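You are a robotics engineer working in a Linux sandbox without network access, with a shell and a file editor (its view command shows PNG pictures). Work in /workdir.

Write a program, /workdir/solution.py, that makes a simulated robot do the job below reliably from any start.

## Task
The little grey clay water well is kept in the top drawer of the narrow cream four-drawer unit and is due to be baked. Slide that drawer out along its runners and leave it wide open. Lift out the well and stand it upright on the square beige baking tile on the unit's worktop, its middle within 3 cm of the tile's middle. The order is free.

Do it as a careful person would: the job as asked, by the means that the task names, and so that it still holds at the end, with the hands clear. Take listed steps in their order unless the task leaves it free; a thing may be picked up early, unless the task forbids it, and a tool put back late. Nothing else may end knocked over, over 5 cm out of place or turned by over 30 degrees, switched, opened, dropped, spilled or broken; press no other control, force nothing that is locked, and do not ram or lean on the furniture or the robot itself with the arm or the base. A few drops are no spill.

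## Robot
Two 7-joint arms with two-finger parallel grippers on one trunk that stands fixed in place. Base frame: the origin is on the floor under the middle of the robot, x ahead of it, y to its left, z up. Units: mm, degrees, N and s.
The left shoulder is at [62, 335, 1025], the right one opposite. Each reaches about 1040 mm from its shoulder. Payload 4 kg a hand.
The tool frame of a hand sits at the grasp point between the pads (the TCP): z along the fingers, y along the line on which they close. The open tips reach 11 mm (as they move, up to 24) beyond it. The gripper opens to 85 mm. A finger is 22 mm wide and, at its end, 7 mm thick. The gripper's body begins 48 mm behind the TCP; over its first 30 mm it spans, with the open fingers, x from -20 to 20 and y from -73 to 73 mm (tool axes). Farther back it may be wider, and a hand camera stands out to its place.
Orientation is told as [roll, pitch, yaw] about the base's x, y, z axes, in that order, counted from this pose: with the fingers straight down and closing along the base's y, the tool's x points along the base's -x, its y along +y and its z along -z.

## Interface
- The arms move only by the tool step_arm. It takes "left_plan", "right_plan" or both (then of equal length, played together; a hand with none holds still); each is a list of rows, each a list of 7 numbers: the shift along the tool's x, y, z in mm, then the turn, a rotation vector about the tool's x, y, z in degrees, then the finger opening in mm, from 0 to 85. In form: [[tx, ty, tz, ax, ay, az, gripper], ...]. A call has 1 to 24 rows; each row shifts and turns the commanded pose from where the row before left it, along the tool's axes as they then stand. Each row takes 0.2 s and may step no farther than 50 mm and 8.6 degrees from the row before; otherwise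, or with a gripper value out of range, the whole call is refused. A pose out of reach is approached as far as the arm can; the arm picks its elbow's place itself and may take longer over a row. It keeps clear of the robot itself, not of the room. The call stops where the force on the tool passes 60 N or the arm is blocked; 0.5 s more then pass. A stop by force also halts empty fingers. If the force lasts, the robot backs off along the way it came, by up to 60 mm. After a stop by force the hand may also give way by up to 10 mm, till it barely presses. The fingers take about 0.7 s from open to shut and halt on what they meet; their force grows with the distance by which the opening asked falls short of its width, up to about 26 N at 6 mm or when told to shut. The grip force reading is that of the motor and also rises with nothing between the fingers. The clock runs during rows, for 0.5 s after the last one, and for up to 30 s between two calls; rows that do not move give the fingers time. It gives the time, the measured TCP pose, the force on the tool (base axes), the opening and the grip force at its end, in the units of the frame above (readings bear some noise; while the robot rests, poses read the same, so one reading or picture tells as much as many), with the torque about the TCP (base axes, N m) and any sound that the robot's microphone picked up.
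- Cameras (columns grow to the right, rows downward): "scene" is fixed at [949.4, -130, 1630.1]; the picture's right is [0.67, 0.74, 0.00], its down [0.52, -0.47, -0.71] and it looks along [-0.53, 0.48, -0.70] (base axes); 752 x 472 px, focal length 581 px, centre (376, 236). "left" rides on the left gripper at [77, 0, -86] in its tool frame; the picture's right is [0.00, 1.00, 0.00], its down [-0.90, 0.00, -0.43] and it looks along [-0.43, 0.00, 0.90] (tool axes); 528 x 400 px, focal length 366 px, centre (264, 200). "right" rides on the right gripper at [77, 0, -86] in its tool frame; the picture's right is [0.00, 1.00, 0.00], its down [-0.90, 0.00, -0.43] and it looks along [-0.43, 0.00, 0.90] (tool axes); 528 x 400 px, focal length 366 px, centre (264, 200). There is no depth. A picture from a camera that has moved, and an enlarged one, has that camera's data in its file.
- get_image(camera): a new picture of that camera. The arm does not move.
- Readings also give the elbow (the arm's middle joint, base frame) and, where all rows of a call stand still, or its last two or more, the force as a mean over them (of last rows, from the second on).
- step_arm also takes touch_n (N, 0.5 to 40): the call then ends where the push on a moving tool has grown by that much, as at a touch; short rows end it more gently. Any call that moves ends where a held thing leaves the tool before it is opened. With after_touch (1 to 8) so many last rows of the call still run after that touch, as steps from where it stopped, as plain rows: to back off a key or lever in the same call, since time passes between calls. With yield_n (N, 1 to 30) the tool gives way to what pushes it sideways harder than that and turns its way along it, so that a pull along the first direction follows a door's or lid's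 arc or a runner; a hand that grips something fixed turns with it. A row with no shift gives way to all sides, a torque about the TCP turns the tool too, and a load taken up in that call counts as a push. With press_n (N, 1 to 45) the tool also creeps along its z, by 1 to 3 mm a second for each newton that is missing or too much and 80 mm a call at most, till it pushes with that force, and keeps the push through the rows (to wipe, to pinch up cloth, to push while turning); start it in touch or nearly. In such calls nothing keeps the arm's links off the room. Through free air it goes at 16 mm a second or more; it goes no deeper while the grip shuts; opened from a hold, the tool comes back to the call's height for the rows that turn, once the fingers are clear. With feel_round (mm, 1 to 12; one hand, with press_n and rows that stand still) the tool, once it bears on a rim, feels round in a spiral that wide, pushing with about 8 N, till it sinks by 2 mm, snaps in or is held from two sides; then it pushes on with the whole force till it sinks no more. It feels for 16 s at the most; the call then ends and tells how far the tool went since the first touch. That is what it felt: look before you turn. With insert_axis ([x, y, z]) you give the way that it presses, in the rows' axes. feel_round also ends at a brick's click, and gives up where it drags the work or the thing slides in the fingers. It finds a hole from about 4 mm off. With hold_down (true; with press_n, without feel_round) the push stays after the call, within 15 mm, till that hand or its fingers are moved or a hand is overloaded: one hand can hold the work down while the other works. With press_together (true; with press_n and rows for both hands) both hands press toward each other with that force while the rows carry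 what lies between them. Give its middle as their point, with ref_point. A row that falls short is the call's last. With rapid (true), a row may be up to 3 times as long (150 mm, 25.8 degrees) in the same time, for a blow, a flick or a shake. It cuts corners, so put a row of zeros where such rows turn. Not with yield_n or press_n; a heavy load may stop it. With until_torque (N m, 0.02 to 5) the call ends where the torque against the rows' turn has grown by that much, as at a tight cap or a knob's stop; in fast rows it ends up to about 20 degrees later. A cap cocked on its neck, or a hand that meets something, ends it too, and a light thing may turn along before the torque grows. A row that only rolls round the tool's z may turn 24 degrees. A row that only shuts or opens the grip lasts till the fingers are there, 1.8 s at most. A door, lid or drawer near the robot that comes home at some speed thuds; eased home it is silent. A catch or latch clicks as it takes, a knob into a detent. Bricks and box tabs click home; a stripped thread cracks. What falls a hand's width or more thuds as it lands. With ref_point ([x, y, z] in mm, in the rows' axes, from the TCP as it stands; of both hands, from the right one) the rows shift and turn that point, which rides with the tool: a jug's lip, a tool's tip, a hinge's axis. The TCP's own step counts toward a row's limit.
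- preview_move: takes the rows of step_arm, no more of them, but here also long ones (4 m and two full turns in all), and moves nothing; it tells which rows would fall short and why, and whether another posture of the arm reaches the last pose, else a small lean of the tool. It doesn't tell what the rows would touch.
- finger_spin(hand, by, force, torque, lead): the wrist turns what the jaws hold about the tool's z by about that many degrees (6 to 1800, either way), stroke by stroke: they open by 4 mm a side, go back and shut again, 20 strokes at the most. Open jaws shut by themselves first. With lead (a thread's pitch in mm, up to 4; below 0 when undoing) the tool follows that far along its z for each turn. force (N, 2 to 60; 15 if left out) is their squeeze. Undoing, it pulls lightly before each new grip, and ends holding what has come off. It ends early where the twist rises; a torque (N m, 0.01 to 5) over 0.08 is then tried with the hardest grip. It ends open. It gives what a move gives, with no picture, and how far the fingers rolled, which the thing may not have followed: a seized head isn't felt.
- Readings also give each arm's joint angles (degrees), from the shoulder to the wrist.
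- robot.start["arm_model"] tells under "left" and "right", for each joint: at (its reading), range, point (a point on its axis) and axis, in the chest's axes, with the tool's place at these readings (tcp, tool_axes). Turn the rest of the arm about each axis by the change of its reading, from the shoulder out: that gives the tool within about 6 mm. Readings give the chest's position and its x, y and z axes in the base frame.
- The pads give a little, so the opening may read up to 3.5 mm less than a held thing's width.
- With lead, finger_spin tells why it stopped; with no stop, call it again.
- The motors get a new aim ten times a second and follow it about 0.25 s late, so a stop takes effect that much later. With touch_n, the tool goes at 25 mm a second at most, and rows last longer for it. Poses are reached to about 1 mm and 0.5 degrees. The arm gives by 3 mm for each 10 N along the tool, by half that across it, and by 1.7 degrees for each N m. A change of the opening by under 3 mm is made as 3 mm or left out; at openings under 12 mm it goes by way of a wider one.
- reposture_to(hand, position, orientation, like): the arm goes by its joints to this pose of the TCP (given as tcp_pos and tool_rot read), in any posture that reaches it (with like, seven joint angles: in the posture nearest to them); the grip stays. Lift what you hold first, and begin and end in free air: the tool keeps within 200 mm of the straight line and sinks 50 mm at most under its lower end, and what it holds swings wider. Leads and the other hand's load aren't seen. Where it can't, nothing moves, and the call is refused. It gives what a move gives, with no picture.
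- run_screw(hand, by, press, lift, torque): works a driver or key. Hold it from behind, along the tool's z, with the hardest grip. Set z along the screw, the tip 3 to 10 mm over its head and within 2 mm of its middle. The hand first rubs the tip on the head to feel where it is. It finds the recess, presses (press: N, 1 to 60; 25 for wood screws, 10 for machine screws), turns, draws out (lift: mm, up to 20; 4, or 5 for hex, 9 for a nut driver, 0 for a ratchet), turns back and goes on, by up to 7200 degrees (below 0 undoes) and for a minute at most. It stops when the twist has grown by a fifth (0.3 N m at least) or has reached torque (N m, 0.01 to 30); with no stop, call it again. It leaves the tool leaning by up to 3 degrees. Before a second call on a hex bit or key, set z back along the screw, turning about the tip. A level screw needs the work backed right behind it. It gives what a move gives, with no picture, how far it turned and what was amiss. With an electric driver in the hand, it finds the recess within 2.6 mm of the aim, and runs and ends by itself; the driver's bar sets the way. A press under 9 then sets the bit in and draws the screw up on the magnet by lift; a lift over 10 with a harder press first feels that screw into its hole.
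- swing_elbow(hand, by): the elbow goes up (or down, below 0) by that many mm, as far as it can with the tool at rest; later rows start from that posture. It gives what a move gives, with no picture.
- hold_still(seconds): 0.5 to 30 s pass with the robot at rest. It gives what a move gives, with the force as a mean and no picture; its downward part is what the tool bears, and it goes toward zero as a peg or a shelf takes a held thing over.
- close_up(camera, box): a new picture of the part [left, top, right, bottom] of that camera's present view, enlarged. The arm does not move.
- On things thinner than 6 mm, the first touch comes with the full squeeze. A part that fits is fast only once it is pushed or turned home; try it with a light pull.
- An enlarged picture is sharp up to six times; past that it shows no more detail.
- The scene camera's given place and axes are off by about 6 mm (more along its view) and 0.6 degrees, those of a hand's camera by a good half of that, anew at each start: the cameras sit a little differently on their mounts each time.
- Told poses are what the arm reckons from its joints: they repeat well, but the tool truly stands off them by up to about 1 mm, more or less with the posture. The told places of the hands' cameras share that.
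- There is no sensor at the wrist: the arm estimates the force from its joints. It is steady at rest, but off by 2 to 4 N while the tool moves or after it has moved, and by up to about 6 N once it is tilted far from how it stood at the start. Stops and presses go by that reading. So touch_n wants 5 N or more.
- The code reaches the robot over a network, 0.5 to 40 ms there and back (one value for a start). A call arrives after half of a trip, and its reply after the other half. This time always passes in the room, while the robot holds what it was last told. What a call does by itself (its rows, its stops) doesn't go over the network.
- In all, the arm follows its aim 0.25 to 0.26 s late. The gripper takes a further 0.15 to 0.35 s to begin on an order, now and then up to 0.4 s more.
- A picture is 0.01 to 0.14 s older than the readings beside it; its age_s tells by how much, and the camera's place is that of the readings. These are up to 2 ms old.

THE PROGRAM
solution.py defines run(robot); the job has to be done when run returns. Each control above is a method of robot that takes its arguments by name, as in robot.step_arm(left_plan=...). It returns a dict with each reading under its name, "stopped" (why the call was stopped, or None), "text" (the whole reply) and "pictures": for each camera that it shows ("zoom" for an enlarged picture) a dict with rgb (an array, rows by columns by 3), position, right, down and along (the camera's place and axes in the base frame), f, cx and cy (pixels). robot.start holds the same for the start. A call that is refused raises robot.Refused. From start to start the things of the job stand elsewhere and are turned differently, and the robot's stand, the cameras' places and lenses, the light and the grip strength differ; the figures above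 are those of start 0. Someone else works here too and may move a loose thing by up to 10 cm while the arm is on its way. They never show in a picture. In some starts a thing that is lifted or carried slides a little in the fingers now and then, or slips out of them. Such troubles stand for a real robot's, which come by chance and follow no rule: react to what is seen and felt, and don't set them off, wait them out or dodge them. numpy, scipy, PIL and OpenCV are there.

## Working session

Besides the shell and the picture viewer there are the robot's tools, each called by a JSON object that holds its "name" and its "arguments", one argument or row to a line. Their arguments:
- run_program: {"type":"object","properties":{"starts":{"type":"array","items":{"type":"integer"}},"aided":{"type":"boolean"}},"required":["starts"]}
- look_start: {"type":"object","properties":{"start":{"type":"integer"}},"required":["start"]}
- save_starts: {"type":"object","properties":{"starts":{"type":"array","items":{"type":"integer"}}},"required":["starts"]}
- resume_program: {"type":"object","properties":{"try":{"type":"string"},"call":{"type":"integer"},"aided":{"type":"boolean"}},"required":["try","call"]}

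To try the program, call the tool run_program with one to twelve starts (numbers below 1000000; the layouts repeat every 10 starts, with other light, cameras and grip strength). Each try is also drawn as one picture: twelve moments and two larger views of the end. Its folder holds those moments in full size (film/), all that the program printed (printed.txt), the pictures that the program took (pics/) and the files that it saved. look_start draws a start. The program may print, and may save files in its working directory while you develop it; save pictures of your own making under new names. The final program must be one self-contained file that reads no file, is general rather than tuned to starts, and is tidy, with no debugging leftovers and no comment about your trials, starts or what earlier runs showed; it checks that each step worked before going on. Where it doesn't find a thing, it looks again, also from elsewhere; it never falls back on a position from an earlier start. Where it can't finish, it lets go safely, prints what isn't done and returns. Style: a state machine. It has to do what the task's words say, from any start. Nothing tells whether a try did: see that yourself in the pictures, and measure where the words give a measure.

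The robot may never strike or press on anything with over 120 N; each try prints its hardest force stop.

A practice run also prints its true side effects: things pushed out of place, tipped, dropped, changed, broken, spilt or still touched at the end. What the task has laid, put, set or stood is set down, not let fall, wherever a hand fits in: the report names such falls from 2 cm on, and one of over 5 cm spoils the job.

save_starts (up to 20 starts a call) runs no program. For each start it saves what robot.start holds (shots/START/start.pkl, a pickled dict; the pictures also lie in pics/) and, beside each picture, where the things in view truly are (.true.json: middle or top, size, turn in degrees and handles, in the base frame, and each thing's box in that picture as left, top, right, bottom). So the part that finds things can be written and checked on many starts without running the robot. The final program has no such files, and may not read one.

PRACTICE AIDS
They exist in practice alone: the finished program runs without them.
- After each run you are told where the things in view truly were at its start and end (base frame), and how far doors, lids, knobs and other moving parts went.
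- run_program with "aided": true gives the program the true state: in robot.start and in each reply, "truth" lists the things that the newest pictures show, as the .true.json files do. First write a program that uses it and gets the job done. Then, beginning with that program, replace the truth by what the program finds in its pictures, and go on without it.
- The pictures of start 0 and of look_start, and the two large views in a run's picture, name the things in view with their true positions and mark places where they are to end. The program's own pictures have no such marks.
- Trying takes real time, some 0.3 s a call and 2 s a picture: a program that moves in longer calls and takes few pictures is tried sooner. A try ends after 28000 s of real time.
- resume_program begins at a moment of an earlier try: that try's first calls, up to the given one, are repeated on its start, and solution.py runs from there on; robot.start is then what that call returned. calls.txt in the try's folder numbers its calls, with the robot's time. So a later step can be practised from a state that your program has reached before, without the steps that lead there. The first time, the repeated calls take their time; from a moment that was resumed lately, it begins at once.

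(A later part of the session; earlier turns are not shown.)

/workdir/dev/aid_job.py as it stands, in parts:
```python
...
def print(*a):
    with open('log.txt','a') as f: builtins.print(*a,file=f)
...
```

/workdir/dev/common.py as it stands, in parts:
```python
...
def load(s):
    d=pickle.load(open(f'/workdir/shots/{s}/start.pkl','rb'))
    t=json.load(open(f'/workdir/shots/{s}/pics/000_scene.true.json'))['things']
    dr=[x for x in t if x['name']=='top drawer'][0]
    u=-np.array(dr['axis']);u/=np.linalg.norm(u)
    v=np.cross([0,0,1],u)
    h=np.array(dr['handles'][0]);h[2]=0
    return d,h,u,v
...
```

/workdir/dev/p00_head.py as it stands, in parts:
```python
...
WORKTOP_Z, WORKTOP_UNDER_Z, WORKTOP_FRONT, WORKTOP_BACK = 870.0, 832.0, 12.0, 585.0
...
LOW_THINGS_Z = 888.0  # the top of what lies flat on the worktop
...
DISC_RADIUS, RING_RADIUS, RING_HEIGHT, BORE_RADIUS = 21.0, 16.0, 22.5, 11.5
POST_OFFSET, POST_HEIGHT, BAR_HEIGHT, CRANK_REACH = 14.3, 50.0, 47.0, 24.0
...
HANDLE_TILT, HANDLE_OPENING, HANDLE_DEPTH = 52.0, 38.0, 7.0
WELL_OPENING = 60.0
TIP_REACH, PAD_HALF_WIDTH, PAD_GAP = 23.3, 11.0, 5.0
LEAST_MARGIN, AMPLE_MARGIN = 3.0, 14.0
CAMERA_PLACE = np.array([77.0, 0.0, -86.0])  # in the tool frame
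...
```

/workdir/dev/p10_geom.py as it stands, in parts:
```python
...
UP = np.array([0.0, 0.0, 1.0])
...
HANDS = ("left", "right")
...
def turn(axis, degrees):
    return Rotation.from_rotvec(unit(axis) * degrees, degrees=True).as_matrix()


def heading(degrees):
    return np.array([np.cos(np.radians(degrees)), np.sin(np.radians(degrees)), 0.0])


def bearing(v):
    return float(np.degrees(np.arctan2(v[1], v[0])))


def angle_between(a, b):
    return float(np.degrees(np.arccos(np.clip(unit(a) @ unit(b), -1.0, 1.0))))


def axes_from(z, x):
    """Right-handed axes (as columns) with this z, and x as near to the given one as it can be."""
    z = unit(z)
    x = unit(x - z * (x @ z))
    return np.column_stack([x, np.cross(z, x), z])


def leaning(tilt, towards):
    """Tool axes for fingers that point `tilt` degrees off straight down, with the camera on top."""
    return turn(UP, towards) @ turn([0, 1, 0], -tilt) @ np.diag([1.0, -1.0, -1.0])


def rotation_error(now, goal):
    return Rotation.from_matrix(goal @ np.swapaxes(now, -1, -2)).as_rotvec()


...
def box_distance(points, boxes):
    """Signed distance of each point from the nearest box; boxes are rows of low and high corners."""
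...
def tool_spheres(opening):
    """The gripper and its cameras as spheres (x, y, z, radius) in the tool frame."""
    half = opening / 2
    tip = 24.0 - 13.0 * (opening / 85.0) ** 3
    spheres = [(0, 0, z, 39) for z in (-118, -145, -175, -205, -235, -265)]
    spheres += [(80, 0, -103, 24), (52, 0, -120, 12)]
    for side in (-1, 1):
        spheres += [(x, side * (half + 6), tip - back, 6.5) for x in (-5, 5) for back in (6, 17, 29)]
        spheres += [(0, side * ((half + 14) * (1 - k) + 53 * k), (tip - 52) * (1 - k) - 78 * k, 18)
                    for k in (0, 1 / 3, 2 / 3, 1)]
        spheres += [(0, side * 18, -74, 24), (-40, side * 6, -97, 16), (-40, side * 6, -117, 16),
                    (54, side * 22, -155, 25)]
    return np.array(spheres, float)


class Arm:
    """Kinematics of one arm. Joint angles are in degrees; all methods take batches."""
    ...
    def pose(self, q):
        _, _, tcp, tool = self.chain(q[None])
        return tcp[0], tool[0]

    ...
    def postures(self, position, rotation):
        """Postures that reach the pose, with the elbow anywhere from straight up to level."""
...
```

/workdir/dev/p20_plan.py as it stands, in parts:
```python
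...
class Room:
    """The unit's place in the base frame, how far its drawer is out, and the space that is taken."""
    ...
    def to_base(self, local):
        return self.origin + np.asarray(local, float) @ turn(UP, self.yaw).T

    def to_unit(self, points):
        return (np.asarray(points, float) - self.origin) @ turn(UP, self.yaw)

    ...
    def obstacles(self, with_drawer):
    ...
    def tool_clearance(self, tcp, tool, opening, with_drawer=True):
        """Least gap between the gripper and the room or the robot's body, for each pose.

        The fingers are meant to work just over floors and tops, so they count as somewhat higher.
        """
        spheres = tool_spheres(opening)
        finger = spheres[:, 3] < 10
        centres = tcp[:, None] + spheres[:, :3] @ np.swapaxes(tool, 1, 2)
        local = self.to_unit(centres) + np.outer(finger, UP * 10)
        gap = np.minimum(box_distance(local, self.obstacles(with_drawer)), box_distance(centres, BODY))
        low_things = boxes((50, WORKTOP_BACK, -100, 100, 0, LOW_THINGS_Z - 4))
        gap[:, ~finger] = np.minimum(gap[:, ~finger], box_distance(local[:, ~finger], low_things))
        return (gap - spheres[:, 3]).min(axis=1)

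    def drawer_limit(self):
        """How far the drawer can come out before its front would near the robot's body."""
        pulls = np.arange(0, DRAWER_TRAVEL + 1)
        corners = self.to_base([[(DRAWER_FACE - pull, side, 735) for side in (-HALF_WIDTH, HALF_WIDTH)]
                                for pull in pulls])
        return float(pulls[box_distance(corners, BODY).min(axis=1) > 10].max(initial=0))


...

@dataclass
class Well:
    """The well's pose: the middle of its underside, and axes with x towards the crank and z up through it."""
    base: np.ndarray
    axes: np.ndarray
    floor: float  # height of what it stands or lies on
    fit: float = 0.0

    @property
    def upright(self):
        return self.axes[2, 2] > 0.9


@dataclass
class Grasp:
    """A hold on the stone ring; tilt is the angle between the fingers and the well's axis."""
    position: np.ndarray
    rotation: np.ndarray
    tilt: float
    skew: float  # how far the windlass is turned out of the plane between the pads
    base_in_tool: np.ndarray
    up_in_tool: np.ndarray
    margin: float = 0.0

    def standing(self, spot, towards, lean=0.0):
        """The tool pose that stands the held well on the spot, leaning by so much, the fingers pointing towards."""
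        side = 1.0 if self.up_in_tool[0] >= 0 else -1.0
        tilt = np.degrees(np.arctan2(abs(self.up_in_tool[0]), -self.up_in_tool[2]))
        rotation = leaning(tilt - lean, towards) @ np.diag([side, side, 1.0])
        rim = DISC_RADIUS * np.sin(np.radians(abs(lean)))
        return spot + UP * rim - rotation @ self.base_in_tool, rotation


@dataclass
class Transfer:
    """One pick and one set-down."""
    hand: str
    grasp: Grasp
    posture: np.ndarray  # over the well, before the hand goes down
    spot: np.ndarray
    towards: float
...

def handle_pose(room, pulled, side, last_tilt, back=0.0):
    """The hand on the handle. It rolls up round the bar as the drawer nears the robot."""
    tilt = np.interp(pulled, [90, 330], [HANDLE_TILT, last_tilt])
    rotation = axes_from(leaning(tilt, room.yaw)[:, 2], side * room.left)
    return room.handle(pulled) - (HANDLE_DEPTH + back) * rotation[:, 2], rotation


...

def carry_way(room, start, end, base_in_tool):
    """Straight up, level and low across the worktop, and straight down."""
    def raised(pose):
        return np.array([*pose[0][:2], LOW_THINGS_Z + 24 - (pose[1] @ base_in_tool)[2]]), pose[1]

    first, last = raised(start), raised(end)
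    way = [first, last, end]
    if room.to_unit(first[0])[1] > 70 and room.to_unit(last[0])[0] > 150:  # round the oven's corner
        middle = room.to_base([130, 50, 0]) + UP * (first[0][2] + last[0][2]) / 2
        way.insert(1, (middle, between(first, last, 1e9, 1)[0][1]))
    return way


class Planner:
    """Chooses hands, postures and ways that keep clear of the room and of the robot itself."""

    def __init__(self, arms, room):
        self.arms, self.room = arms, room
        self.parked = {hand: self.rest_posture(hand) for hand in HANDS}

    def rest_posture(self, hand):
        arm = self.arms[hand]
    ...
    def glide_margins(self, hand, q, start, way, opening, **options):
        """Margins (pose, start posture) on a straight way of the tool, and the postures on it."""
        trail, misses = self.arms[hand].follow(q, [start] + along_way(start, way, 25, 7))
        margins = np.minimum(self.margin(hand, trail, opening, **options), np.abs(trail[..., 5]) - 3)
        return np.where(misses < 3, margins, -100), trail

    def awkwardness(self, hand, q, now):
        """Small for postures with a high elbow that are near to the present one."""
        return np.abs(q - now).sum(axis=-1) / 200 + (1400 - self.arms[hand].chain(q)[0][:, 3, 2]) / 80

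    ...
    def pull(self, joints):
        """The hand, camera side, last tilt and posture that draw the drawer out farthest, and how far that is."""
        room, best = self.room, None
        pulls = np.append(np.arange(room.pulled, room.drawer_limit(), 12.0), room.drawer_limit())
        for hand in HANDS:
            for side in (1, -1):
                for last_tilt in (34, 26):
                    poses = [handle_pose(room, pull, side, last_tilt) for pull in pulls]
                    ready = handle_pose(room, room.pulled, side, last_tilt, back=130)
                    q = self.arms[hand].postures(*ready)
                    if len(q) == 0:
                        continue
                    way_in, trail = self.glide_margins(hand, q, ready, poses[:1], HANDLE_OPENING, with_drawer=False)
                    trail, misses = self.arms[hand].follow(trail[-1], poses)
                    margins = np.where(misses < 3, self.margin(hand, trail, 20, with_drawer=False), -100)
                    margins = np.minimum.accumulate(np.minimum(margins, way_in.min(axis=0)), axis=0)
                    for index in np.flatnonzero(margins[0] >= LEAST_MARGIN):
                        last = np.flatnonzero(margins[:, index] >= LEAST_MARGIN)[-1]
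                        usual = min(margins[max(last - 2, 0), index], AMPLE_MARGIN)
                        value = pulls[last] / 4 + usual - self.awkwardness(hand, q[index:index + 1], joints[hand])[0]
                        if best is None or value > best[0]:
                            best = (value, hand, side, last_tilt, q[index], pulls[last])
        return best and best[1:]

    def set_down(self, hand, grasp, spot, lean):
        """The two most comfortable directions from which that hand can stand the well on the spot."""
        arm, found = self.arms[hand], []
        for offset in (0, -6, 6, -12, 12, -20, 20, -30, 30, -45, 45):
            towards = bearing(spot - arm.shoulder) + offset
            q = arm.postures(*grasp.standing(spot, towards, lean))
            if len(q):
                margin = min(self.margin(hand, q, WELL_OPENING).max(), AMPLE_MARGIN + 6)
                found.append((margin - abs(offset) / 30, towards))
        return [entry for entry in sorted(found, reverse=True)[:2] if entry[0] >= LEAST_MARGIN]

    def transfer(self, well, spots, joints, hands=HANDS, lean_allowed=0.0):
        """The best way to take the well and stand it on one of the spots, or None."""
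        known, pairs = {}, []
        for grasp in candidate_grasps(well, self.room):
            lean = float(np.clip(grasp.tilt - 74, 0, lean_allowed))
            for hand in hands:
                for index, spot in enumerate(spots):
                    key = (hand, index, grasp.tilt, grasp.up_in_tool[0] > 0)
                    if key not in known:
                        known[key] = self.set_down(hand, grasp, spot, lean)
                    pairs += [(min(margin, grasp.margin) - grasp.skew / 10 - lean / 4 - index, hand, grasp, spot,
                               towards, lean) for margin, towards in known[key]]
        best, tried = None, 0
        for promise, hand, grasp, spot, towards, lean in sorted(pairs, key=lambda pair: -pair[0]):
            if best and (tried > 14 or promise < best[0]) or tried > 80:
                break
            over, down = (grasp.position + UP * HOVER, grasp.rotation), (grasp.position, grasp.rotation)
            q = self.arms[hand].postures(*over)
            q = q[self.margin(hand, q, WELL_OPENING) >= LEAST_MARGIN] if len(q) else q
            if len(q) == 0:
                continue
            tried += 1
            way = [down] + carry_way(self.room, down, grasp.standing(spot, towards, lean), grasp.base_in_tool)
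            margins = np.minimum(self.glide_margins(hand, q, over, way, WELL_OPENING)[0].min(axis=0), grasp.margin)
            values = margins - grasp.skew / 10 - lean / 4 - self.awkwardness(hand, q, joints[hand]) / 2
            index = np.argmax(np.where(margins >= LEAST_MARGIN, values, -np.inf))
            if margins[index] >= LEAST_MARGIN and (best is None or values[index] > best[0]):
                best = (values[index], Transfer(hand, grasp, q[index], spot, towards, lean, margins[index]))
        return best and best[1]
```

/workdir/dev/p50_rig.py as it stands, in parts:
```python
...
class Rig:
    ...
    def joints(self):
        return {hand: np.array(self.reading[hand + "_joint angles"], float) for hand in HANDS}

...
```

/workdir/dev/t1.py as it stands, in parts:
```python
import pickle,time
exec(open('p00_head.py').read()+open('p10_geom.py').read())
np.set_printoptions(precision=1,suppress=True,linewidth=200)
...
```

View /tmp/a.png

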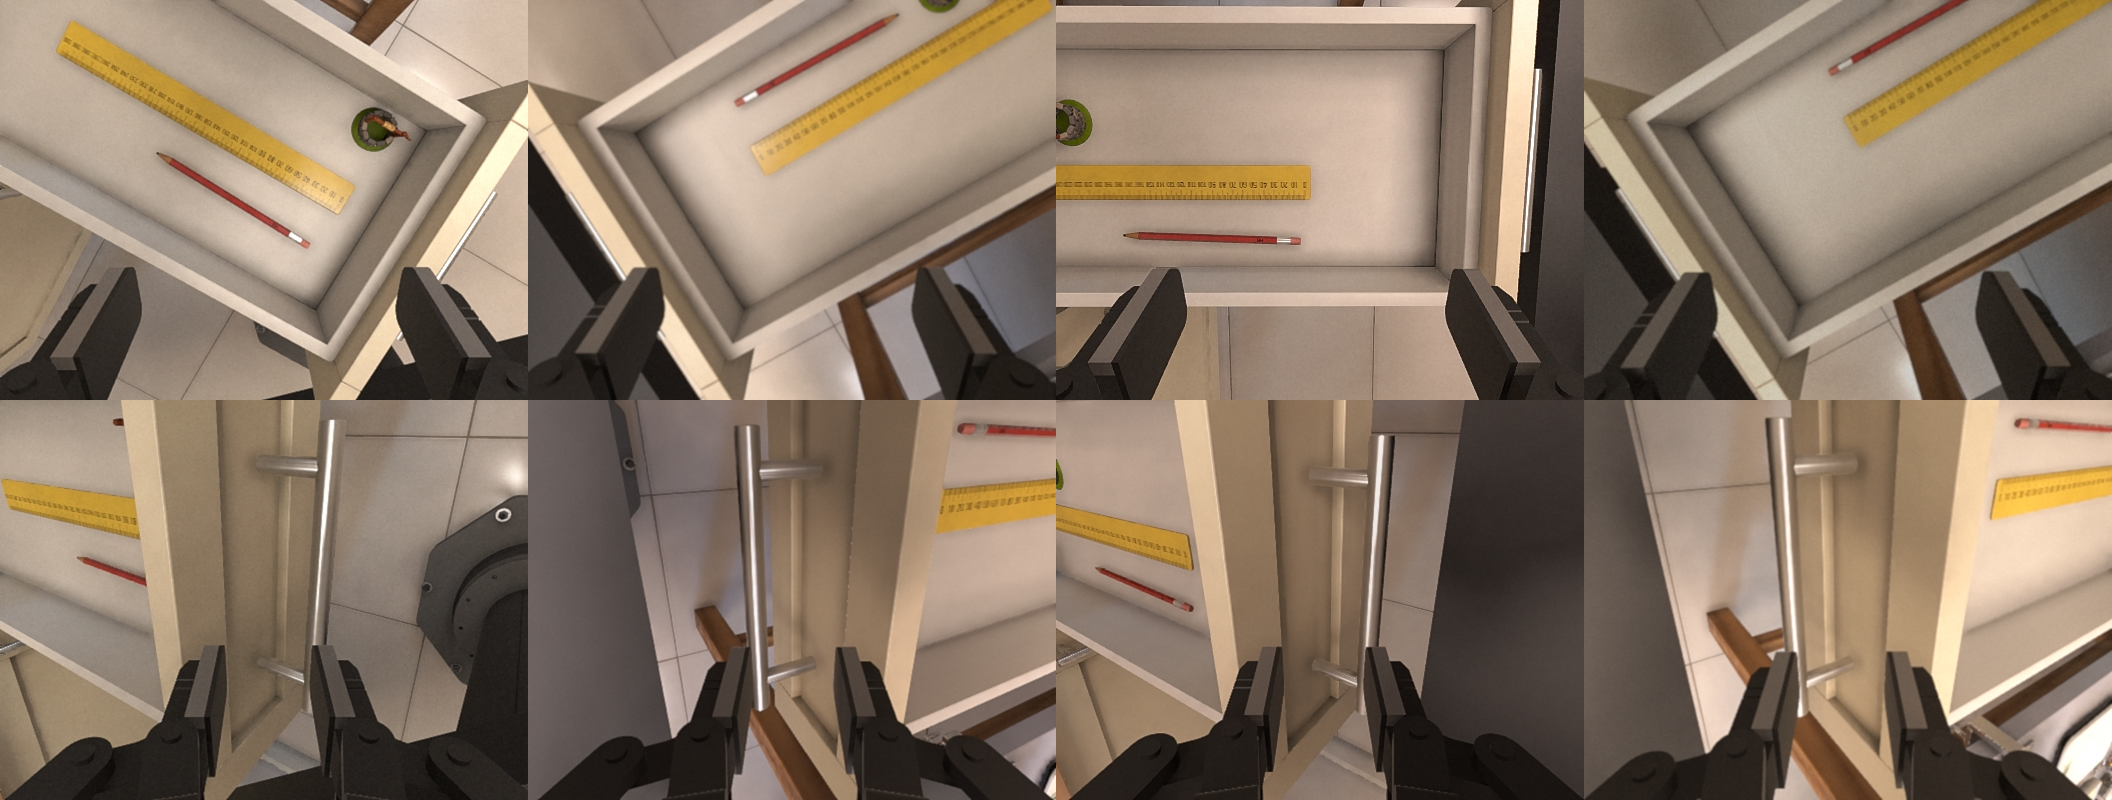

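View /tmp/b.png

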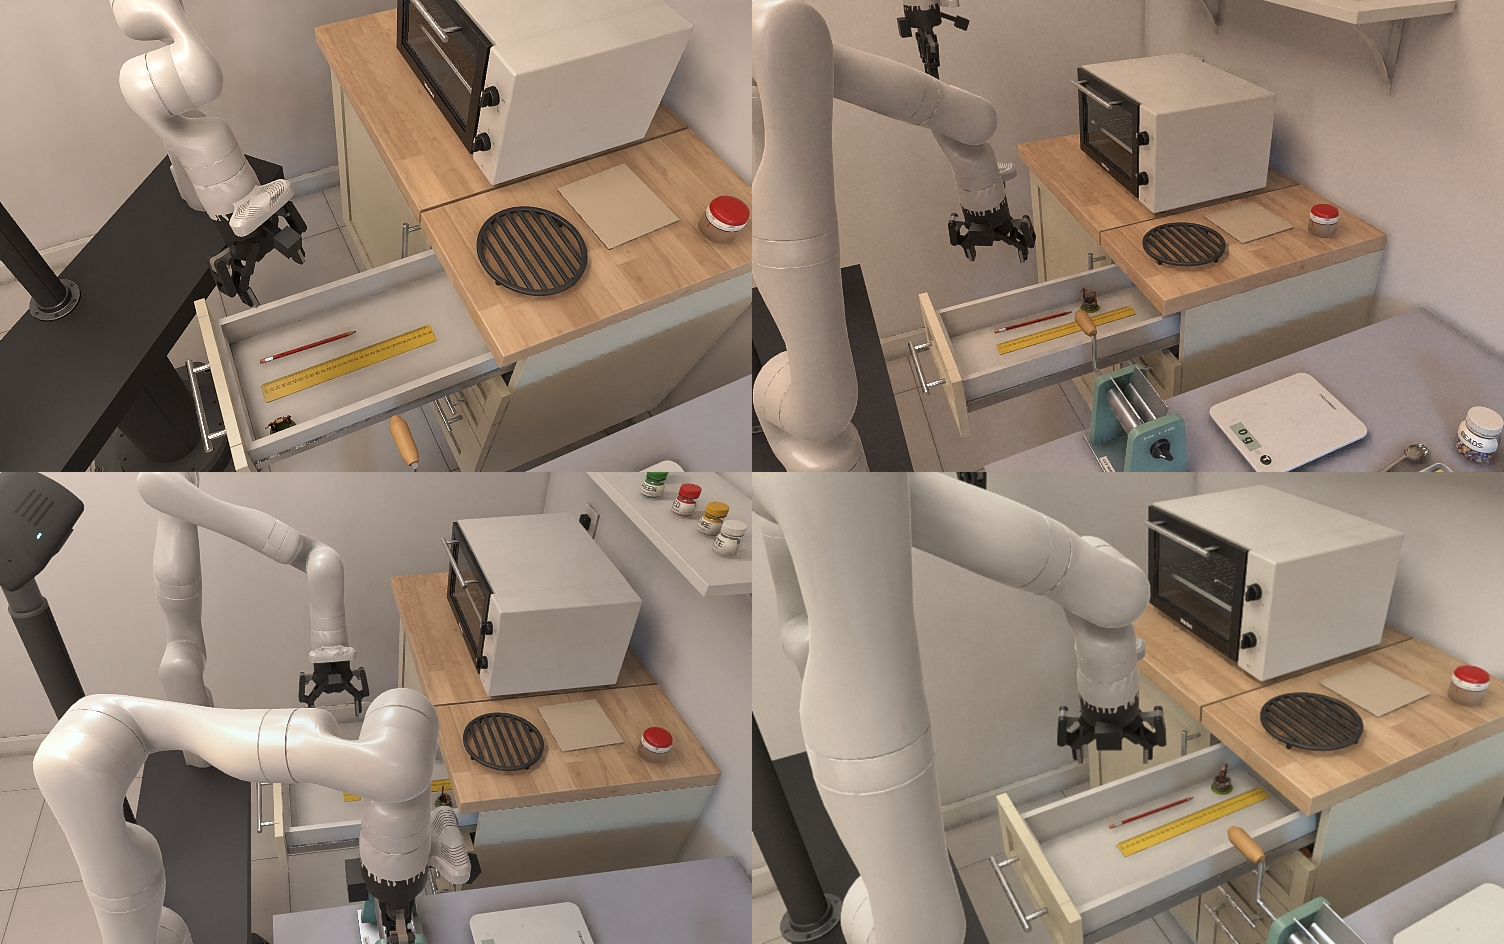

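```bash
cd /workdir/dev && python - <<'EOF'
import re
h=open('p00_head.py').read()
h=h.replace('''WELL_OPENING = 60.0
TIP_REACH, PAD_HALF_WIDTH, PAD_GAP = 23.3, 11.0, 5.0
''','''WIDE_OPENING, NARROW_OPENING = 60.0, 45.0
TIP_REACH, PAD_HALF_WIDTH, PAD_GAP = 23.3, 11.0, 8.0
HOVER, FIRST_LIFT = 70.0, 12.0
''')
open('p00_head.py','w').write(h)
g=open('p10_geom.py').read()
old=g[g.index("    for side in (-1, 1):\n        spheres += [(x, side * (half + 6)"):g.index("    return np.array(spheres, float)")]
new='''    for side in (-1, 1):
        finger = [(7.5, half + 3.5, tip - 3.5, 4), (6.5, half + 4.5, tip - 14, 5), (5, half + 7, tip - 26, 7)]
        links = [(5, half + 12, tip - 38, 10)]
        for k in (0, 1 / 3, 2 / 3, 1):
            links += [(5, (half + 22) * (1 - k) + 58 * k, (tip - 50) * (1 - k) - 76 * k, 11),
                      (11, (half + 6) * (1 - k) + 13 * k, (tip - 46) * (1 - k) - 76 * k, 9)]
        spheres += [(x * across, side * y, z, radius) for x, y, z, radius in finger + links for across in (-1, 1)]
        spheres += [(0, side * 20, -80, 24), (-40, side * 6, -97, 16), (-40, side * 6, -117, 16),
                    (54, side * 22, -155, 25)]
'''
g=g.replace(old,new)
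open('p10_geom.py','w').write(g)
p=open('p20_plan.py').read()
p=p.replace("finger = spheres[:, 3] < 10\n","finger = spheres[:, 3] < 8\n")
p=p.replace('''    def drawer_limit(self):''','''    def out_from_under(self, position, rotation):
        """The pose, moved along the runners till the hand and a well in it can rise past the worktop's edge."""
        if position[2] > WORKTOP_Z:
            return position, rotation
        spheres = np.vstack([tool_spheres(WIDE_OPENING), [0, 0, 10, 36]])
        local = self.to_unit(position + spheres[:, :3] @ rotation.T)
        low = local[:, 2] - spheres[:, 3] < WORKTOP_Z + AMPLE_MARGIN
        overhang = (local[:, 0] + spheres[:, 3])[low].max() - WORKTOP_FRONT + AMPLE_MARGIN
        return position - self.inward * max(overhang, 0.0), rotation

    def drawer_limit(self):''')
a=p.index("@dataclass\nclass Grasp:"); b=p.index("def handle_pose")
p=p[:a]+'''@dataclass
class Grasp:
    """A hold on the stone ring; tilt is the angle between the fingers and the well's axis."""
    position: np.ndarray
    rotation: np.ndarray
    opening: float
    tilt: float
    skew: float  # how far the windlass is turned out of the plane between the pads
    base_in_tool: np.ndarray
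    up_in_tool: np.ndarray
    margin: float = 0.0

    @property
    def drawback(self):
        return self.skew / 10 + (WIDE_OPENING - self.opening) / 4

    def backed(self, distance):
        return self.position - distance * self.rotation[:, 2], self.rotation

    def standing(self, spot, towards, lean=0.0):
        """The tool pose that stands the held well on the spot, leaning by so much, the fingers pointing towards."""
        side = 1.0 if self.up_in_tool[0] >= 0 else -1.0
        tilt = np.degrees(np.arctan2(abs(self.up_in_tool[0]), -self.up_in_tool[2]))
        rotation = leaning(tilt - lean, towards) @ np.diag([side, side, 1.0])
        rim = DISC_RADIUS * np.sin(np.radians(abs(lean)))
        return spot + UP * rim - rotation @ self.base_in_tool, rotation


@dataclass
class Transfer:
    """One pick and one set-down."""
    hand: str
    grasp: Grasp
    posture: np.ndarray  # high over the well, before the hand goes down
    spot: np.ndarray
    towards: float
    lean: float
    margin: float
    final: bool = False


def ring_grasp(well, tilt, forward, side, opening):
    """The grasp whose fingers point `tilt` degrees off the well's axis towards `forward`, camera on that side."""
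    up = well.axes[:, 2]
    sine, cosine = np.sin(np.radians(tilt)), np.cos(np.radians(tilt))
    rotation = axes_from(forward * sine - up * cosine, side * (forward * cosine + up * sine))
    past_middle = min(tilt / 3.5, 10.0) if opening == WIDE_OPENING else tilt / 11
    tip = well.base + forward * past_middle + up * (PAD_GAP + PAD_HALF_WIDTH * sine ** 2)
    if not well.upright:
        tip = tip + UP * max(0.0, well.floor + 3.5 + PAD_HALF_WIDTH * abs(rotation[2, 0]) - tip[2])
    position = tip - TIP_REACH * rotation[:, 2]
    skew = abs(90 - angle_between(well.axes[:, 0], rotation[:, 1]))
    return Grasp(position, rotation, opening, tilt, skew, (well.base - position) @ rotation, up @ rotation)


def spares_windlass(well, grasp):
    """Whether the shut fingers stay off the crank and the ends of the bar."""
    ends = well.base + np.array([[CRANK_REACH, 0, BAR_HEIGHT - 4], [-CRANK_REACH, 0, BAR_HEIGHT - 4]]) @ well.axes.T
    x, y, _ = ((ends - grasp.position) @ grasp.rotation).T
    return bool(np.all((np.abs(y) < RING_RADIUS - 3) | (np.abs(x) > PAD_HALF_WIDTH + 5)))


def candidate_grasps(well, room, least):
    if well.upright:
        ways = [(tilt, heading(room.yaw + around))
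                for tilt in (1, 10, 18, 26, 32, 38, 44, 50, 55, 60, 64, 68) for around in range(0, 360, 10)]
    else:
        down = axes_from(well.axes[:, 2], -UP)[:, 0]
        ways = [(tilt, down) for tilt in range(60, 121, 6)]
    usable = []
    for opening in (WIDE_OPENING, NARROW_OPENING):
        grasps = [ring_grasp(well, tilt, forward, side, opening) for tilt, forward in ways for side in (1, -1)]
        grasps = [grasp for grasp in grasps if spares_windlass(well, grasp)]
        if not grasps:
            continue
        positions, rotations = np.array([g.position for g in grasps]), np.array([g.rotation for g in grasps])
        shifts = (0, UP * FIRST_LIFT, -HOVER / 2 * rotations[:, :, 2], -HOVER * rotations[:, :, 2])
        margins = np.min([room.tool_clearance(positions + shift, rotations, opening) for shift in shifts], axis=0)
        for grasp, margin in zip(grasps, margins):
            grasp.margin = min(margin, AMPLE_MARGIN)
        usable += [grasp for grasp in grasps if grasp.margin >= least]
    return usable


'''+p[b:]
a=p.index("def carry_way"); b=p.index("class Planner")
p=p[:a]+'''def way_up(room, pose):
    """From a pose near the well out from under the worktop, and up into free air."""
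    position, rotation = room.out_from_under(*pose)
    return [(position, rotation), (position + UP * max(40.0, WORKTOP_Z + 20 - position[2]), rotation)]


def carry_way(room, start, end, base_in_tool):
    """Off the floor, out from under the worktop, straight up, level and low across the worktop, and down."""
    def raised(pose):
        return np.array([*pose[0][:2], LOW_THINGS_Z + 24 - (pose[1] @ base_in_tool)[2]]), pose[1]

    lifted = start[0] + UP * FIRST_LIFT, start[1]
    out = room.out_from_under(*lifted)
    first, last = raised(out), raised(end)
    way = [lifted, out, first, last, end]
    if room.to_unit(first[0])[1] > 70 and room.to_unit(last[0])[0] > 150:  # round the oven's corner
        middle = room.to_base([130, 50, 0]) + UP * (first[0][2] + last[0][2]) / 2
        way.insert(3, (middle, Rotation.from_rotvec(rotation_error(first[1], last[1]) / 2).as_matrix() @ first[1]))
    return way


'''+p[b:]
p=p.replace("for last_tilt in (34, 26):","for last_tilt in (34, 26, 20):")
p=p.replace("margin = min(self.margin(hand, q, WELL_OPENING).max(), AMPLE_MARGIN + 6)","margin = min(self.margin(hand, q, WIDE_OPENING).max(), AMPLE_MARGIN + 6)")
a=p.index("    def transfer(")
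p=p[:a]+'''    def transfer(self, well, spots, joints, least=LEAST_MARGIN, lean_allowed=0.0):
        """The best way to take the well and stand it on one of the spots, or None."""
        known, pairs = {}, []
        for grasp in candidate_grasps(well, self.room, least):
            lean = float(np.clip(grasp.tilt - 74, 0, lean_allowed))
            for hand in HANDS:
                for index, spot in enumerate(spots):
                    key = (hand, index, grasp.tilt, grasp.up_in_tool[0] > 0)
                    if key not in known:
                        known[key] = self.set_down(hand, grasp, spot, lean)
                    pairs += [(min(margin, grasp.margin) - grasp.drawback - lean / 4 - index, hand, grasp, spot,
                               towards, lean) for margin, towards in known[key]]
        best, tried, starts = None, 0, {}
        for promise, hand, grasp, spot, towards, lean in sorted(pairs, key=lambda pair: -pair[0]):
            if best and (tried > 20 or promise < best[0]) or tried > 120:
                break
            out, high = way_up(self.room, grasp.backed(HOVER))
            if (hand, id(grasp)) not in starts:
                q = self.arms[hand].postures(*high)
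                q = q[self.margin(hand, q, grasp.opening) >= 2 * LEAST_MARGIN] if len(q) else q
                if len(q):
                    way_in, trail = self.glide_margins(hand, q, high, [out, grasp.backed(HOVER), grasp.backed(0)],
                                                       grasp.opening)
                    free = way_in.min(axis=0) >= least
                    q = (q[free], trail[-1, free], way_in.min(axis=0)[free])
                starts[hand, id(grasp)] = q if len(q) and len(q[0]) else None
            if starts[hand, id(grasp)] is None:
                continue
            tried += 1
            first, holding, way_in = starts[hand, id(grasp)]
            way = carry_way(self.room, grasp.backed(0), grasp.standing(spot, towards, lean), grasp.base_in_tool)
            carry = self.glide_margins(hand, holding, grasp.backed(0), way, grasp.opening)[0].min(axis=0)
            margins = np.minimum(np.minimum(way_in, carry), grasp.margin)
            values = margins - grasp.drawback - lean / 4 - self.awkwardness(hand, first, joints[hand]) / 2
            index = np.argmax(np.where(margins >= least, values, -np.inf))
            if margins[index] >= least and (best is None or values[index] > best[0]):
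                best = (values[index], Transfer(hand, grasp, first[index], spot, towards, lean, margins[index]))
        return best and best[1]
'''
open('p20_plan.py','w').write(p)
EOF
cat > t2.py <<'EOF'
import pickle,time,sys,os
os.environ['OMP_NUM_THREADS']='1';os.environ['OPENBLAS_NUM_THREADS']='1'
from common import load
exec(open('p00_head.py').read()+open('p10_geom.py').read()+open('p20_plan.py').read())
np.set_printoptions(precision=0,suppress=True,linewidth=200)
def show(tr,room):
    return None if tr is None else f"{tr.hand} tilt {tr.grasp.tilt} op {tr.grasp.opening} pick az {(bearing(tr.grasp.rotation[:,2])-room.yaw+180)%360-180:.0f} side {tr.grasp.up_in_tool[0]>0} skew {tr.grasp.skew:.0f} gm {tr.grasp.margin:.1f} to {room.to_unit(tr.spot)} az {tr.towards-room.yaw:.0f} lean {tr.lean} m {tr.margin:.1f} q {tr.posture}"
W=[(134,39,2),(112,-80,-178),(387,74,126),(108,-45,-47),(383,-78,-164),(164,-35,-85),(424,-39,-85),(404,-36,-57),(455,73,33),(260,-35,-78)]
STAGE=[(54,122),(62,200),(54,-112)]
def one(s):
    o=[]
    st,h,u,v=load(s)
    arms={k:Arm(st,k) for k in HANDS}; room=Room(h,bearing(u)); pl=Planner(arms,room)
    J={k:np.array(st[k+'_joint angles']) for k in HANDS}
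    t=time.time(); p=pl.pull(J); o.append(f"{s} limit {room.drawer_limit()} pull {p} {time.time()-t:.1f}")
    room.pulled=p[-1]-2
    well=Well(room.to_base([W[s][0]-room.pulled,W[s][1],728]),turn(UP,room.yaw+W[s][2]),728)
    tile=room.to_base([335,35,876])
    t=time.time(); tr=pl.transfer(well,[tile],J,least=0); o.append(f"   direct {show(tr,room)} {time.time()-t:.1f}")
    if tr is None or tr.margin<9:
        t=time.time(); tr=pl.transfer(well,[room.to_base([a,b,870]) for a,b in STAGE],J,least=0); o.append(f"   stage {show(tr,room)} {time.time()-t:.1f}")
        if tr:
            _,R=tr.grasp.standing(tr.spot,tr.towards)
            w2=Well(tr.spot,R@tr.grasp.rotation.T@well.axes,870)
            t=time.time(); tr=pl.transfer(w2,[tile],J); o.append(f"   final {show(tr,room)} {time.time()-t:.1f}")
    return '\n'.join(o)
if __name__=='__main__':
    from multiprocessing import Pool
    print('\n'.join(Pool().map(one,range(10))))
EOF
nproc; time python t2.py
```

```text
2
0 limit 416.0 pull ('left', -1, 34, array([ 48.,  41.,   0., 124.,  77.,  54., -72.]), np.float64(416.0)) 1.8
   direct left tilt 26 op 60.0 pick az 150 side False skew 32 gm 14.0 to [335.  35. 876.] az 4 lean 0.0 m 14.0 q [ 18.  31.   0. 102. -15.  70. -25.] 3.3
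1 limit 445.0 pull ('left', -1, 34, array([ 47.,  47.,   0., 105.,  68.,  58., -56.]), np.float64(445.0)) 1.8
   direct None 0.4
   stage None 0.4
2 limit 445.0 pull ('left', 1, 26, array([ 40.,  47., -21., 110., 107.,  55., 125.]), np.float64(445.0)) 2.0
   direct left tilt 55 op 45.0 pick az 40 side True skew 86 gm 2.6 to [335.  35. 876.] az -6 lean 0.0 m 2.6 q [  78.   57.   36.   82.   30.   57. -113.] 0.9
   stage right tilt 44 op 45.0 pick az 40 side False skew 86 gm 2.2 to [ 54. 122. 870.] az 14 lean 0.0 m 2.2 q [ 51.  34.  26. 116.  55. -22. 125.] 5.1
   final right tilt 60 op 60.0 pick az 100 side True skew 0 gm 8.7 to [335.  35. 876.] az 21 lean 0.0 m 8.7 q [  5.  77. -31.  16. -30.  87.  89.] 2.2
3 limit 445.0 pull ('left', -1, 34, array([ 32.,  42.,   0., 122.,  90.,  50., -70.]), np.float64(445.0)) 1.9
   direct left tilt 44 op 45.0 pick az -140 side True skew 87 gm 14.0 to [335.  35. 876.] az -3 lean 0.0 m 14.0 q [-53.  82. -97. 116.  54.  57.  39.] 2.8
4 limit 445.0 pull ('left', 1, 34, array([ 67.,  48.,  20., 104.,  51.,  50., 132.]), np.float64(445.0)) 1.9
   direct left tilt 44 op 45.0 pick az -70 side True skew 86 gm 7.4 to [335.  35. 876.] az -4 lean 0.0 m 6.8 q [  59.   35.   55.  133. -127.   38.  124.] 1.0
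   stage right tilt 50 op 45.0 pick az -80 side True skew 84 gm 11.6 to [ 54. 122. 870.] az 9 lean 0.0 m 11.6 q [  60.   67.  -16.   44.   63.   90. -115.] 2.3
   final left tilt 18 op 60.0 pick az 100 side False skew 5 gm 14.0 to [335.  35. 876.] az 11 lean 0.0 m 13.5 q [ 25.  42.  41.  61. -14.  98.  46.] 3.1
5 limit 445.0 pull ('right', -1, 34, array([ 64.,  56.,  -0.,  79.,  75.,  47., 150.]), np.float64(445.0)) 2.1
   direct left tilt 44 op 60.0 pick az -110 side True skew 25 gm 6.3 to [335.  35. 876.] az -7 lean 0.0 m 5.0 q [-10.  35.   0. 110. -41.  67. 148.] 1.8
   stage left tilt 1 op 60.0 pick az 100 side True skew 5 gm 14.0 to [ 54. 122. 870.] az -32 lean 0.0 m 14.0 q [  30.   20.    0.  114.    1.   46. -131.] 7.3
   final left tilt 50 op 60.0 pick az -40 side True skew 3 gm 14.0 to [335.  35. 876.] az -1 lean 0.0 m 14.0 q [ -4.  32.  27. 100. -79.  59. 115.] 2.4
6 limit 445.0 pull ('right', -1, 34, array([ 55.,  53., -19.,  94.,  91.,  59., 136.]), np.float64(432.0)) 1.9
   direct right tilt 64 op 60.0 pick az -10 side True skew 75 gm 9.1 to [335.  35. 876.] az 29 lean 0.0 m 8.3 q [  68.   53.    0.   90.   83.   62. -138.] 1.0
   stage right tilt 64 op 60.0 pick az -10 side True skew 75 gm 9.1 to [ 54. 122. 870.] az -1 lean 0.0 m 9.1 q [ 68.  53.   0.  90. -97. -62.  41.] 2.7
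   final left tilt 38 op 60.0 pick az 80 side True skew 24 gm 14.0 to [335.  35. 876.] az 2 lean 0.0 m 11.0 q [ 51.  66.  83.  49. -30.  93. -77.] 2.9
7 limit 445.0 pull ('right', -1, 34, array([ 47.,  56., -18.,  83.,  92.,  53., 146.]), np.float64(445.0)) 2.0
   direct left tilt 60 op 60.0 pick az -30 side True skew 27 gm 12.8 to [335.  35. 876.] az -3 lean 0.0 m 11.1 q [-33.  68. -70. 129. -24. -52.  75.] 0.7
8 limit 445.0 pull ('left', 1, 34, array([ 49.,  53., -19.,  93.,  95.,  56., 138.]), np.float64(445.0)) 2.0
   direct right tilt 50 op 45.0 pick az 40 side True skew 7 gm 2.9 to [335.  35. 876.] az 15 lean 0.0 m 2.9 q [  32.   37.   25.  118. -124.   39.  138.] 1.0
   stage right tilt 50 op 45.0 pick az 40 side False skew 7 gm 2.9 to [ 62. 200. 870.] az 32 lean 0.0 m 2.9 q [ 45.  42.  46. 119.  60. -51. 127.] 4.0
   final right tilt 55 op 60.0 pick az 30 side True skew 5 gm 14.0 to [335.  35. 876.] az 15 lean 0.0 m 14.0 q [ -2.  51. -62.  99. -63. -41.  89.] 2.5
9 limit 445.0 pull ('left', -1, 34, array([ 40.,  44.,   0., 114.,  78.,  53., -63.]), np.float64(445.0)) 1.8
   direct left tilt 26 op 60.0 pick az -100 side True skew 22 gm 14.0 to [335.  35. 876.] az 3 lean 0.0 m 14.0 q [ 30.  25.  34. 120. -61.  40. 103.] 3.5
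real	0m41.373s
user	1m9.752s
sys	0m0.755s
```

```bash
cd /workdir/dev && cat > t4.py <<'EOF'
from t2 import *
def limiting(room,g):
    sp=tool_spheres(g.opening); res=[]
    for sh in (0*UP,UP*FIRST_LIFT,-35*g.rotation[:,2],-70*g.rotation[:,2]):
        c=room.to_unit(g.position+sh+sp[:,:3]@g.rotation.T)+np.outer(sp[:,3]<8,UP*10)
        for i,b in enumerate(room.obstacles(True)):
            d=box_distance(c,b[None])-sp[:,3]; k=d.argmin(); res.append((round(d[k],1),i,tuple(np.round(sp[k]).astype(int).tolist())))
    out=[];seen=set()
    for r in sorted(res):
        if r[1:] not in seen: seen.add(r[1:]); out.append(r)
    return [(float(a),b,c) for a,b,c in out[:3]]
for s in (1,2,8):
    st,h,u,v=load(s); room=Room(h,bearing(u)); room.pulled=443
    well=Well(room.to_base([W[s][0]-room.pulled,W[s][1],728]),turn(UP,room.yaw+W[s][2]),728)
    gs=sorted(candidate_grasps(well,room,-12),key=lambda g:-g.margin)
    for g in gs[:7]:
        print(s,g.tilt,g.opening,'az %.0f'%((bearing(g.rotation[:,2])-room.yaw+180)%360-180),g.up_in_tool[0]>0,'skew %.0f m %.1f'%(g.skew,g.margin),limiting(room,g))
EOF
python t4.py
```

```text
1 68 45.0 az -150 True skew 28 m -5.8 [(-5.8, 16, (5, -44, -28, 11)), (9.4, 14, (-40, -6, -97, 16)), (22.4, 0, (0, 0, -265, 39))]
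1 64 45.0 az -150 True skew 28 m -6.5 [(-6.5, 16, (5, -44, -28, 11)), (17.7, 14, (-40, -6, -97, 16)), (22.8, 13, (8, 26, 19, 4))]
1 60 45.0 az -150 True skew 28 m -7.3 [(-7.3, 16, (5, -44, -28, 11)), (18.1, 14, (-8, -26, 19, 4)), (22.6, 13, (8, 26, 19, 4))]
1 55 45.0 az -150 True skew 28 m -8.5 [(-8.5, 16, (5, -44, -28, 11)), (17.9, 14, (-8, -26, 19, 4)), (22.3, 13, (8, 26, 19, 4))]
1 55 45.0 az -150 False skew 28 m -8.5 [(-8.5, 16, (-5, 44, -28, 11)), (-1.7, 14, (80, 0, -103, 24)), (22.3, 13, (-8, -26, 19, 4))]
1 50 45.0 az -150 True skew 28 m -9.8 [(-9.8, 16, (5, -44, -28, 11)), (17.7, 14, (-8, -26, 19, 4)), (22.0, 13, (8, 26, 19, 4))]
1 50 45.0 az -150 False skew 28 m -9.8 [(-9.8, 16, (-5, 44, -28, 11)), (10.4, 14, (80, 0, -103, 24)), (22.0, 13, (-8, -26, 19, 4))]
2 64 45.0 az 40 True skew 86 m 3.0 [(3.0, 15, (8, -26, 19, 4)), (12.4, 10, (0, 0, -265, 39)), (17.4, 16, (0, 0, -235, 39))]
2 60 45.0 az 40 True skew 86 m 2.8 [(2.8, 15, (8, -26, 19, 4)), (18.1, 14, (-8, -26, 19, 4)), (19.1, 10, (0, 0, -265, 39))]
2 55 45.0 az 40 True skew 86 m 2.6 [(2.6, 15, (8, -26, 19, 4)), (17.9, 14, (-8, -26, 19, 4)), (29.6, 10, (0, 0, -265, 39))]
2 50 45.0 az 40 True skew 86 m 2.4 [(2.4, 15, (8, -26, 19, 4)), (17.7, 14, (-8, -26, 19, 4)), (43.4, 10, (0, 0, -265, 39))]
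2 50 45.0 az 40 False skew 86 m 2.4 [(2.4, 15, (-8, 26, 19, 4)), (10.4, 14, (80, 0, -103, 24)), (20.1, 16, (54, -22, -155, 25))]
2 44 45.0 az 40 True skew 86 m 2.2 [(2.2, 15, (8, -26, 19, 4)), (17.5, 14, (-8, -26, 19, 4)), (60.7, 0, (5, 49, -44, 11))]
2 44 45.0 az 40 False skew 86 m 2.2 [(2.2, 15, (-8, 26, 19, 4)), (17.5, 14, (8, -26, 19, 4)), (33.9, 16, (80, 0, -103, 24))]
8 64 45.0 az 40 True skew 7 m 3.6 [(3.6, 1, (8, 26, 19, 4)), (4.0, 15, (8, -26, 19, 4)), (10.7, 10, (0, 0, -265, 39))]
8 60 45.0 az 40 True skew 7 m 3.4 [(3.4, 1, (8, 26, 19, 4)), (3.8, 15, (8, -26, 19, 4)), (18.1, 10, (0, 0, -265, 39))]
8 55 45.0 az 40 True skew 7 m 3.1 [(3.1, 1, (8, 26, 19, 4)), (3.6, 15, (8, -26, 19, 4)), (13.6, 0, (5, 58, -76, 11))]
8 50 45.0 az 40 True skew 7 m 2.9 [(2.9, 1, (8, 26, 19, 4)), (3.4, 15, (8, -26, 19, 4)), (7.0, 0, (5, 58, -76, 11))]
8 50 45.0 az 40 False skew 7 m 2.9 [(2.9, 1, (-8, -26, 19, 4)), (3.4, 15, (-8, 26, 19, 4)), (7.0, 0, (-5, -58, -76, 11))]
8 68 45.0 az 30 True skew 3 m 1.2 [(1.2, 15, (5, -44, -28, 11)), (7.0, 1, (8, 26, 19, 4)), (9.4, 14, (-40, -6, -97, 16))]
8 68 45.0 az 40 True skew 7 m 1.0 [(1.0, 16, (0, 0, -175, 39)), (1.1, 16, (0, 0, -205, 39)), (1.5, 16, (0, 0, -235, 39))]
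```

```bash
cd /workdir/dev && cat > t5.py <<'EOF'
exec(open('t4.py').read().split('for s in (1,2,8)')[0])
s=1
st,h,u,v=load(s); room=Room(h,bearing(u)); room.pulled=443
print(room.obstacles(True)[11:].reshape(-1,6))
well=Well(room.to_base([W[s][0]-room.pulled,W[s][1],728]),turn(UP,room.yaw+W[s][2]),728)
for az in(-90,-100,-110,-120,-130):
  for t in (44,55):
    g=ring_grasp(well,t,heading(room.yaw+az),1,45.)
    print(az,t,spares_windlass(well,g),limiting(room,g),room.tool_clearance(g.position[None],g.rotation[None],45))
EOF
python t5.py
```

```text
[[-451.  -80.    0. -403.   80.  767.]
 [-403. -150.    0. -385.  150.  832.]
 [-403. -125.    0. -375.  125.  812.]
 [-403. -125.    0.  100.  125.  728.]
 [-403.  104.    0.  100.  125.  812.]
 [-403. -125.    0.  100. -104.  812.]]
-90 44 True [(-20.5, 13, (-5, 54, -60, 11)), (-16.0, 13, (-5, 49, -44, 11)), (-15.0, 12, (-5, 58, -76, 11))] [-20.]
-90 55 True [(-25.0, 13, (-5, 58, -76, 11)), (-20.5, 13, (-5, 54, -60, 11)), (-16.0, 13, (-5, 49, -44, 11))] [-25.]
-100 44 False [(-12.2, 13, (-5, 58, -76, 11)), (-9.7, 13, (-5, 54, -60, 11)), (-3.5, 12, (5, 58, -76, 11))] [-12.]
-100 55 True [(-11.4, 13, (5, 58, -76, 11)), (-10.4, 13, (-5, 58, -76, 11)), (-1.9, 15, (-40, 6, -97, 16))] [-11.]
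-110 44 False [(-0.1, 13, (5, 54, -60, 11)), (0.3, 13, (5, 49, -44, 11)), (5.4, 16, (8, -26, 19, 4))] [-0.]
-110 55 False [(2.8, 13, (5, 44, -28, 11)), (3.5, 15, (-40, 6, -117, 16)), (6.0, 16, (8, -26, 19, 4))] [3.]
-120 44 False [(1.7, 16, (8, -26, 19, 4)), (8.5, 13, (5, 44, -28, 11)), (17.5, 14, (-8, -26, 19, 4))] [2.]
-120 55 False [(2.3, 16, (8, -26, 19, 4)), (9.2, 15, (-40, 6, -117, 16)), (11.5, 13, (5, 44, -28, 11))] [2.]
-130 44 False [(-1.4, 16, (8, -26, 19, 4)), (16.2, 13, (8, 26, 19, 4)), (17.5, 14, (-8, -26, 19, 4))] [-1.]
-130 55 False [(-0.9, 16, (8, -26, 19, 4)), (16.6, 13, (8, 26, 19, 4)), (17.9, 14, (-8, -26, 19, 4))] [-1.]
```

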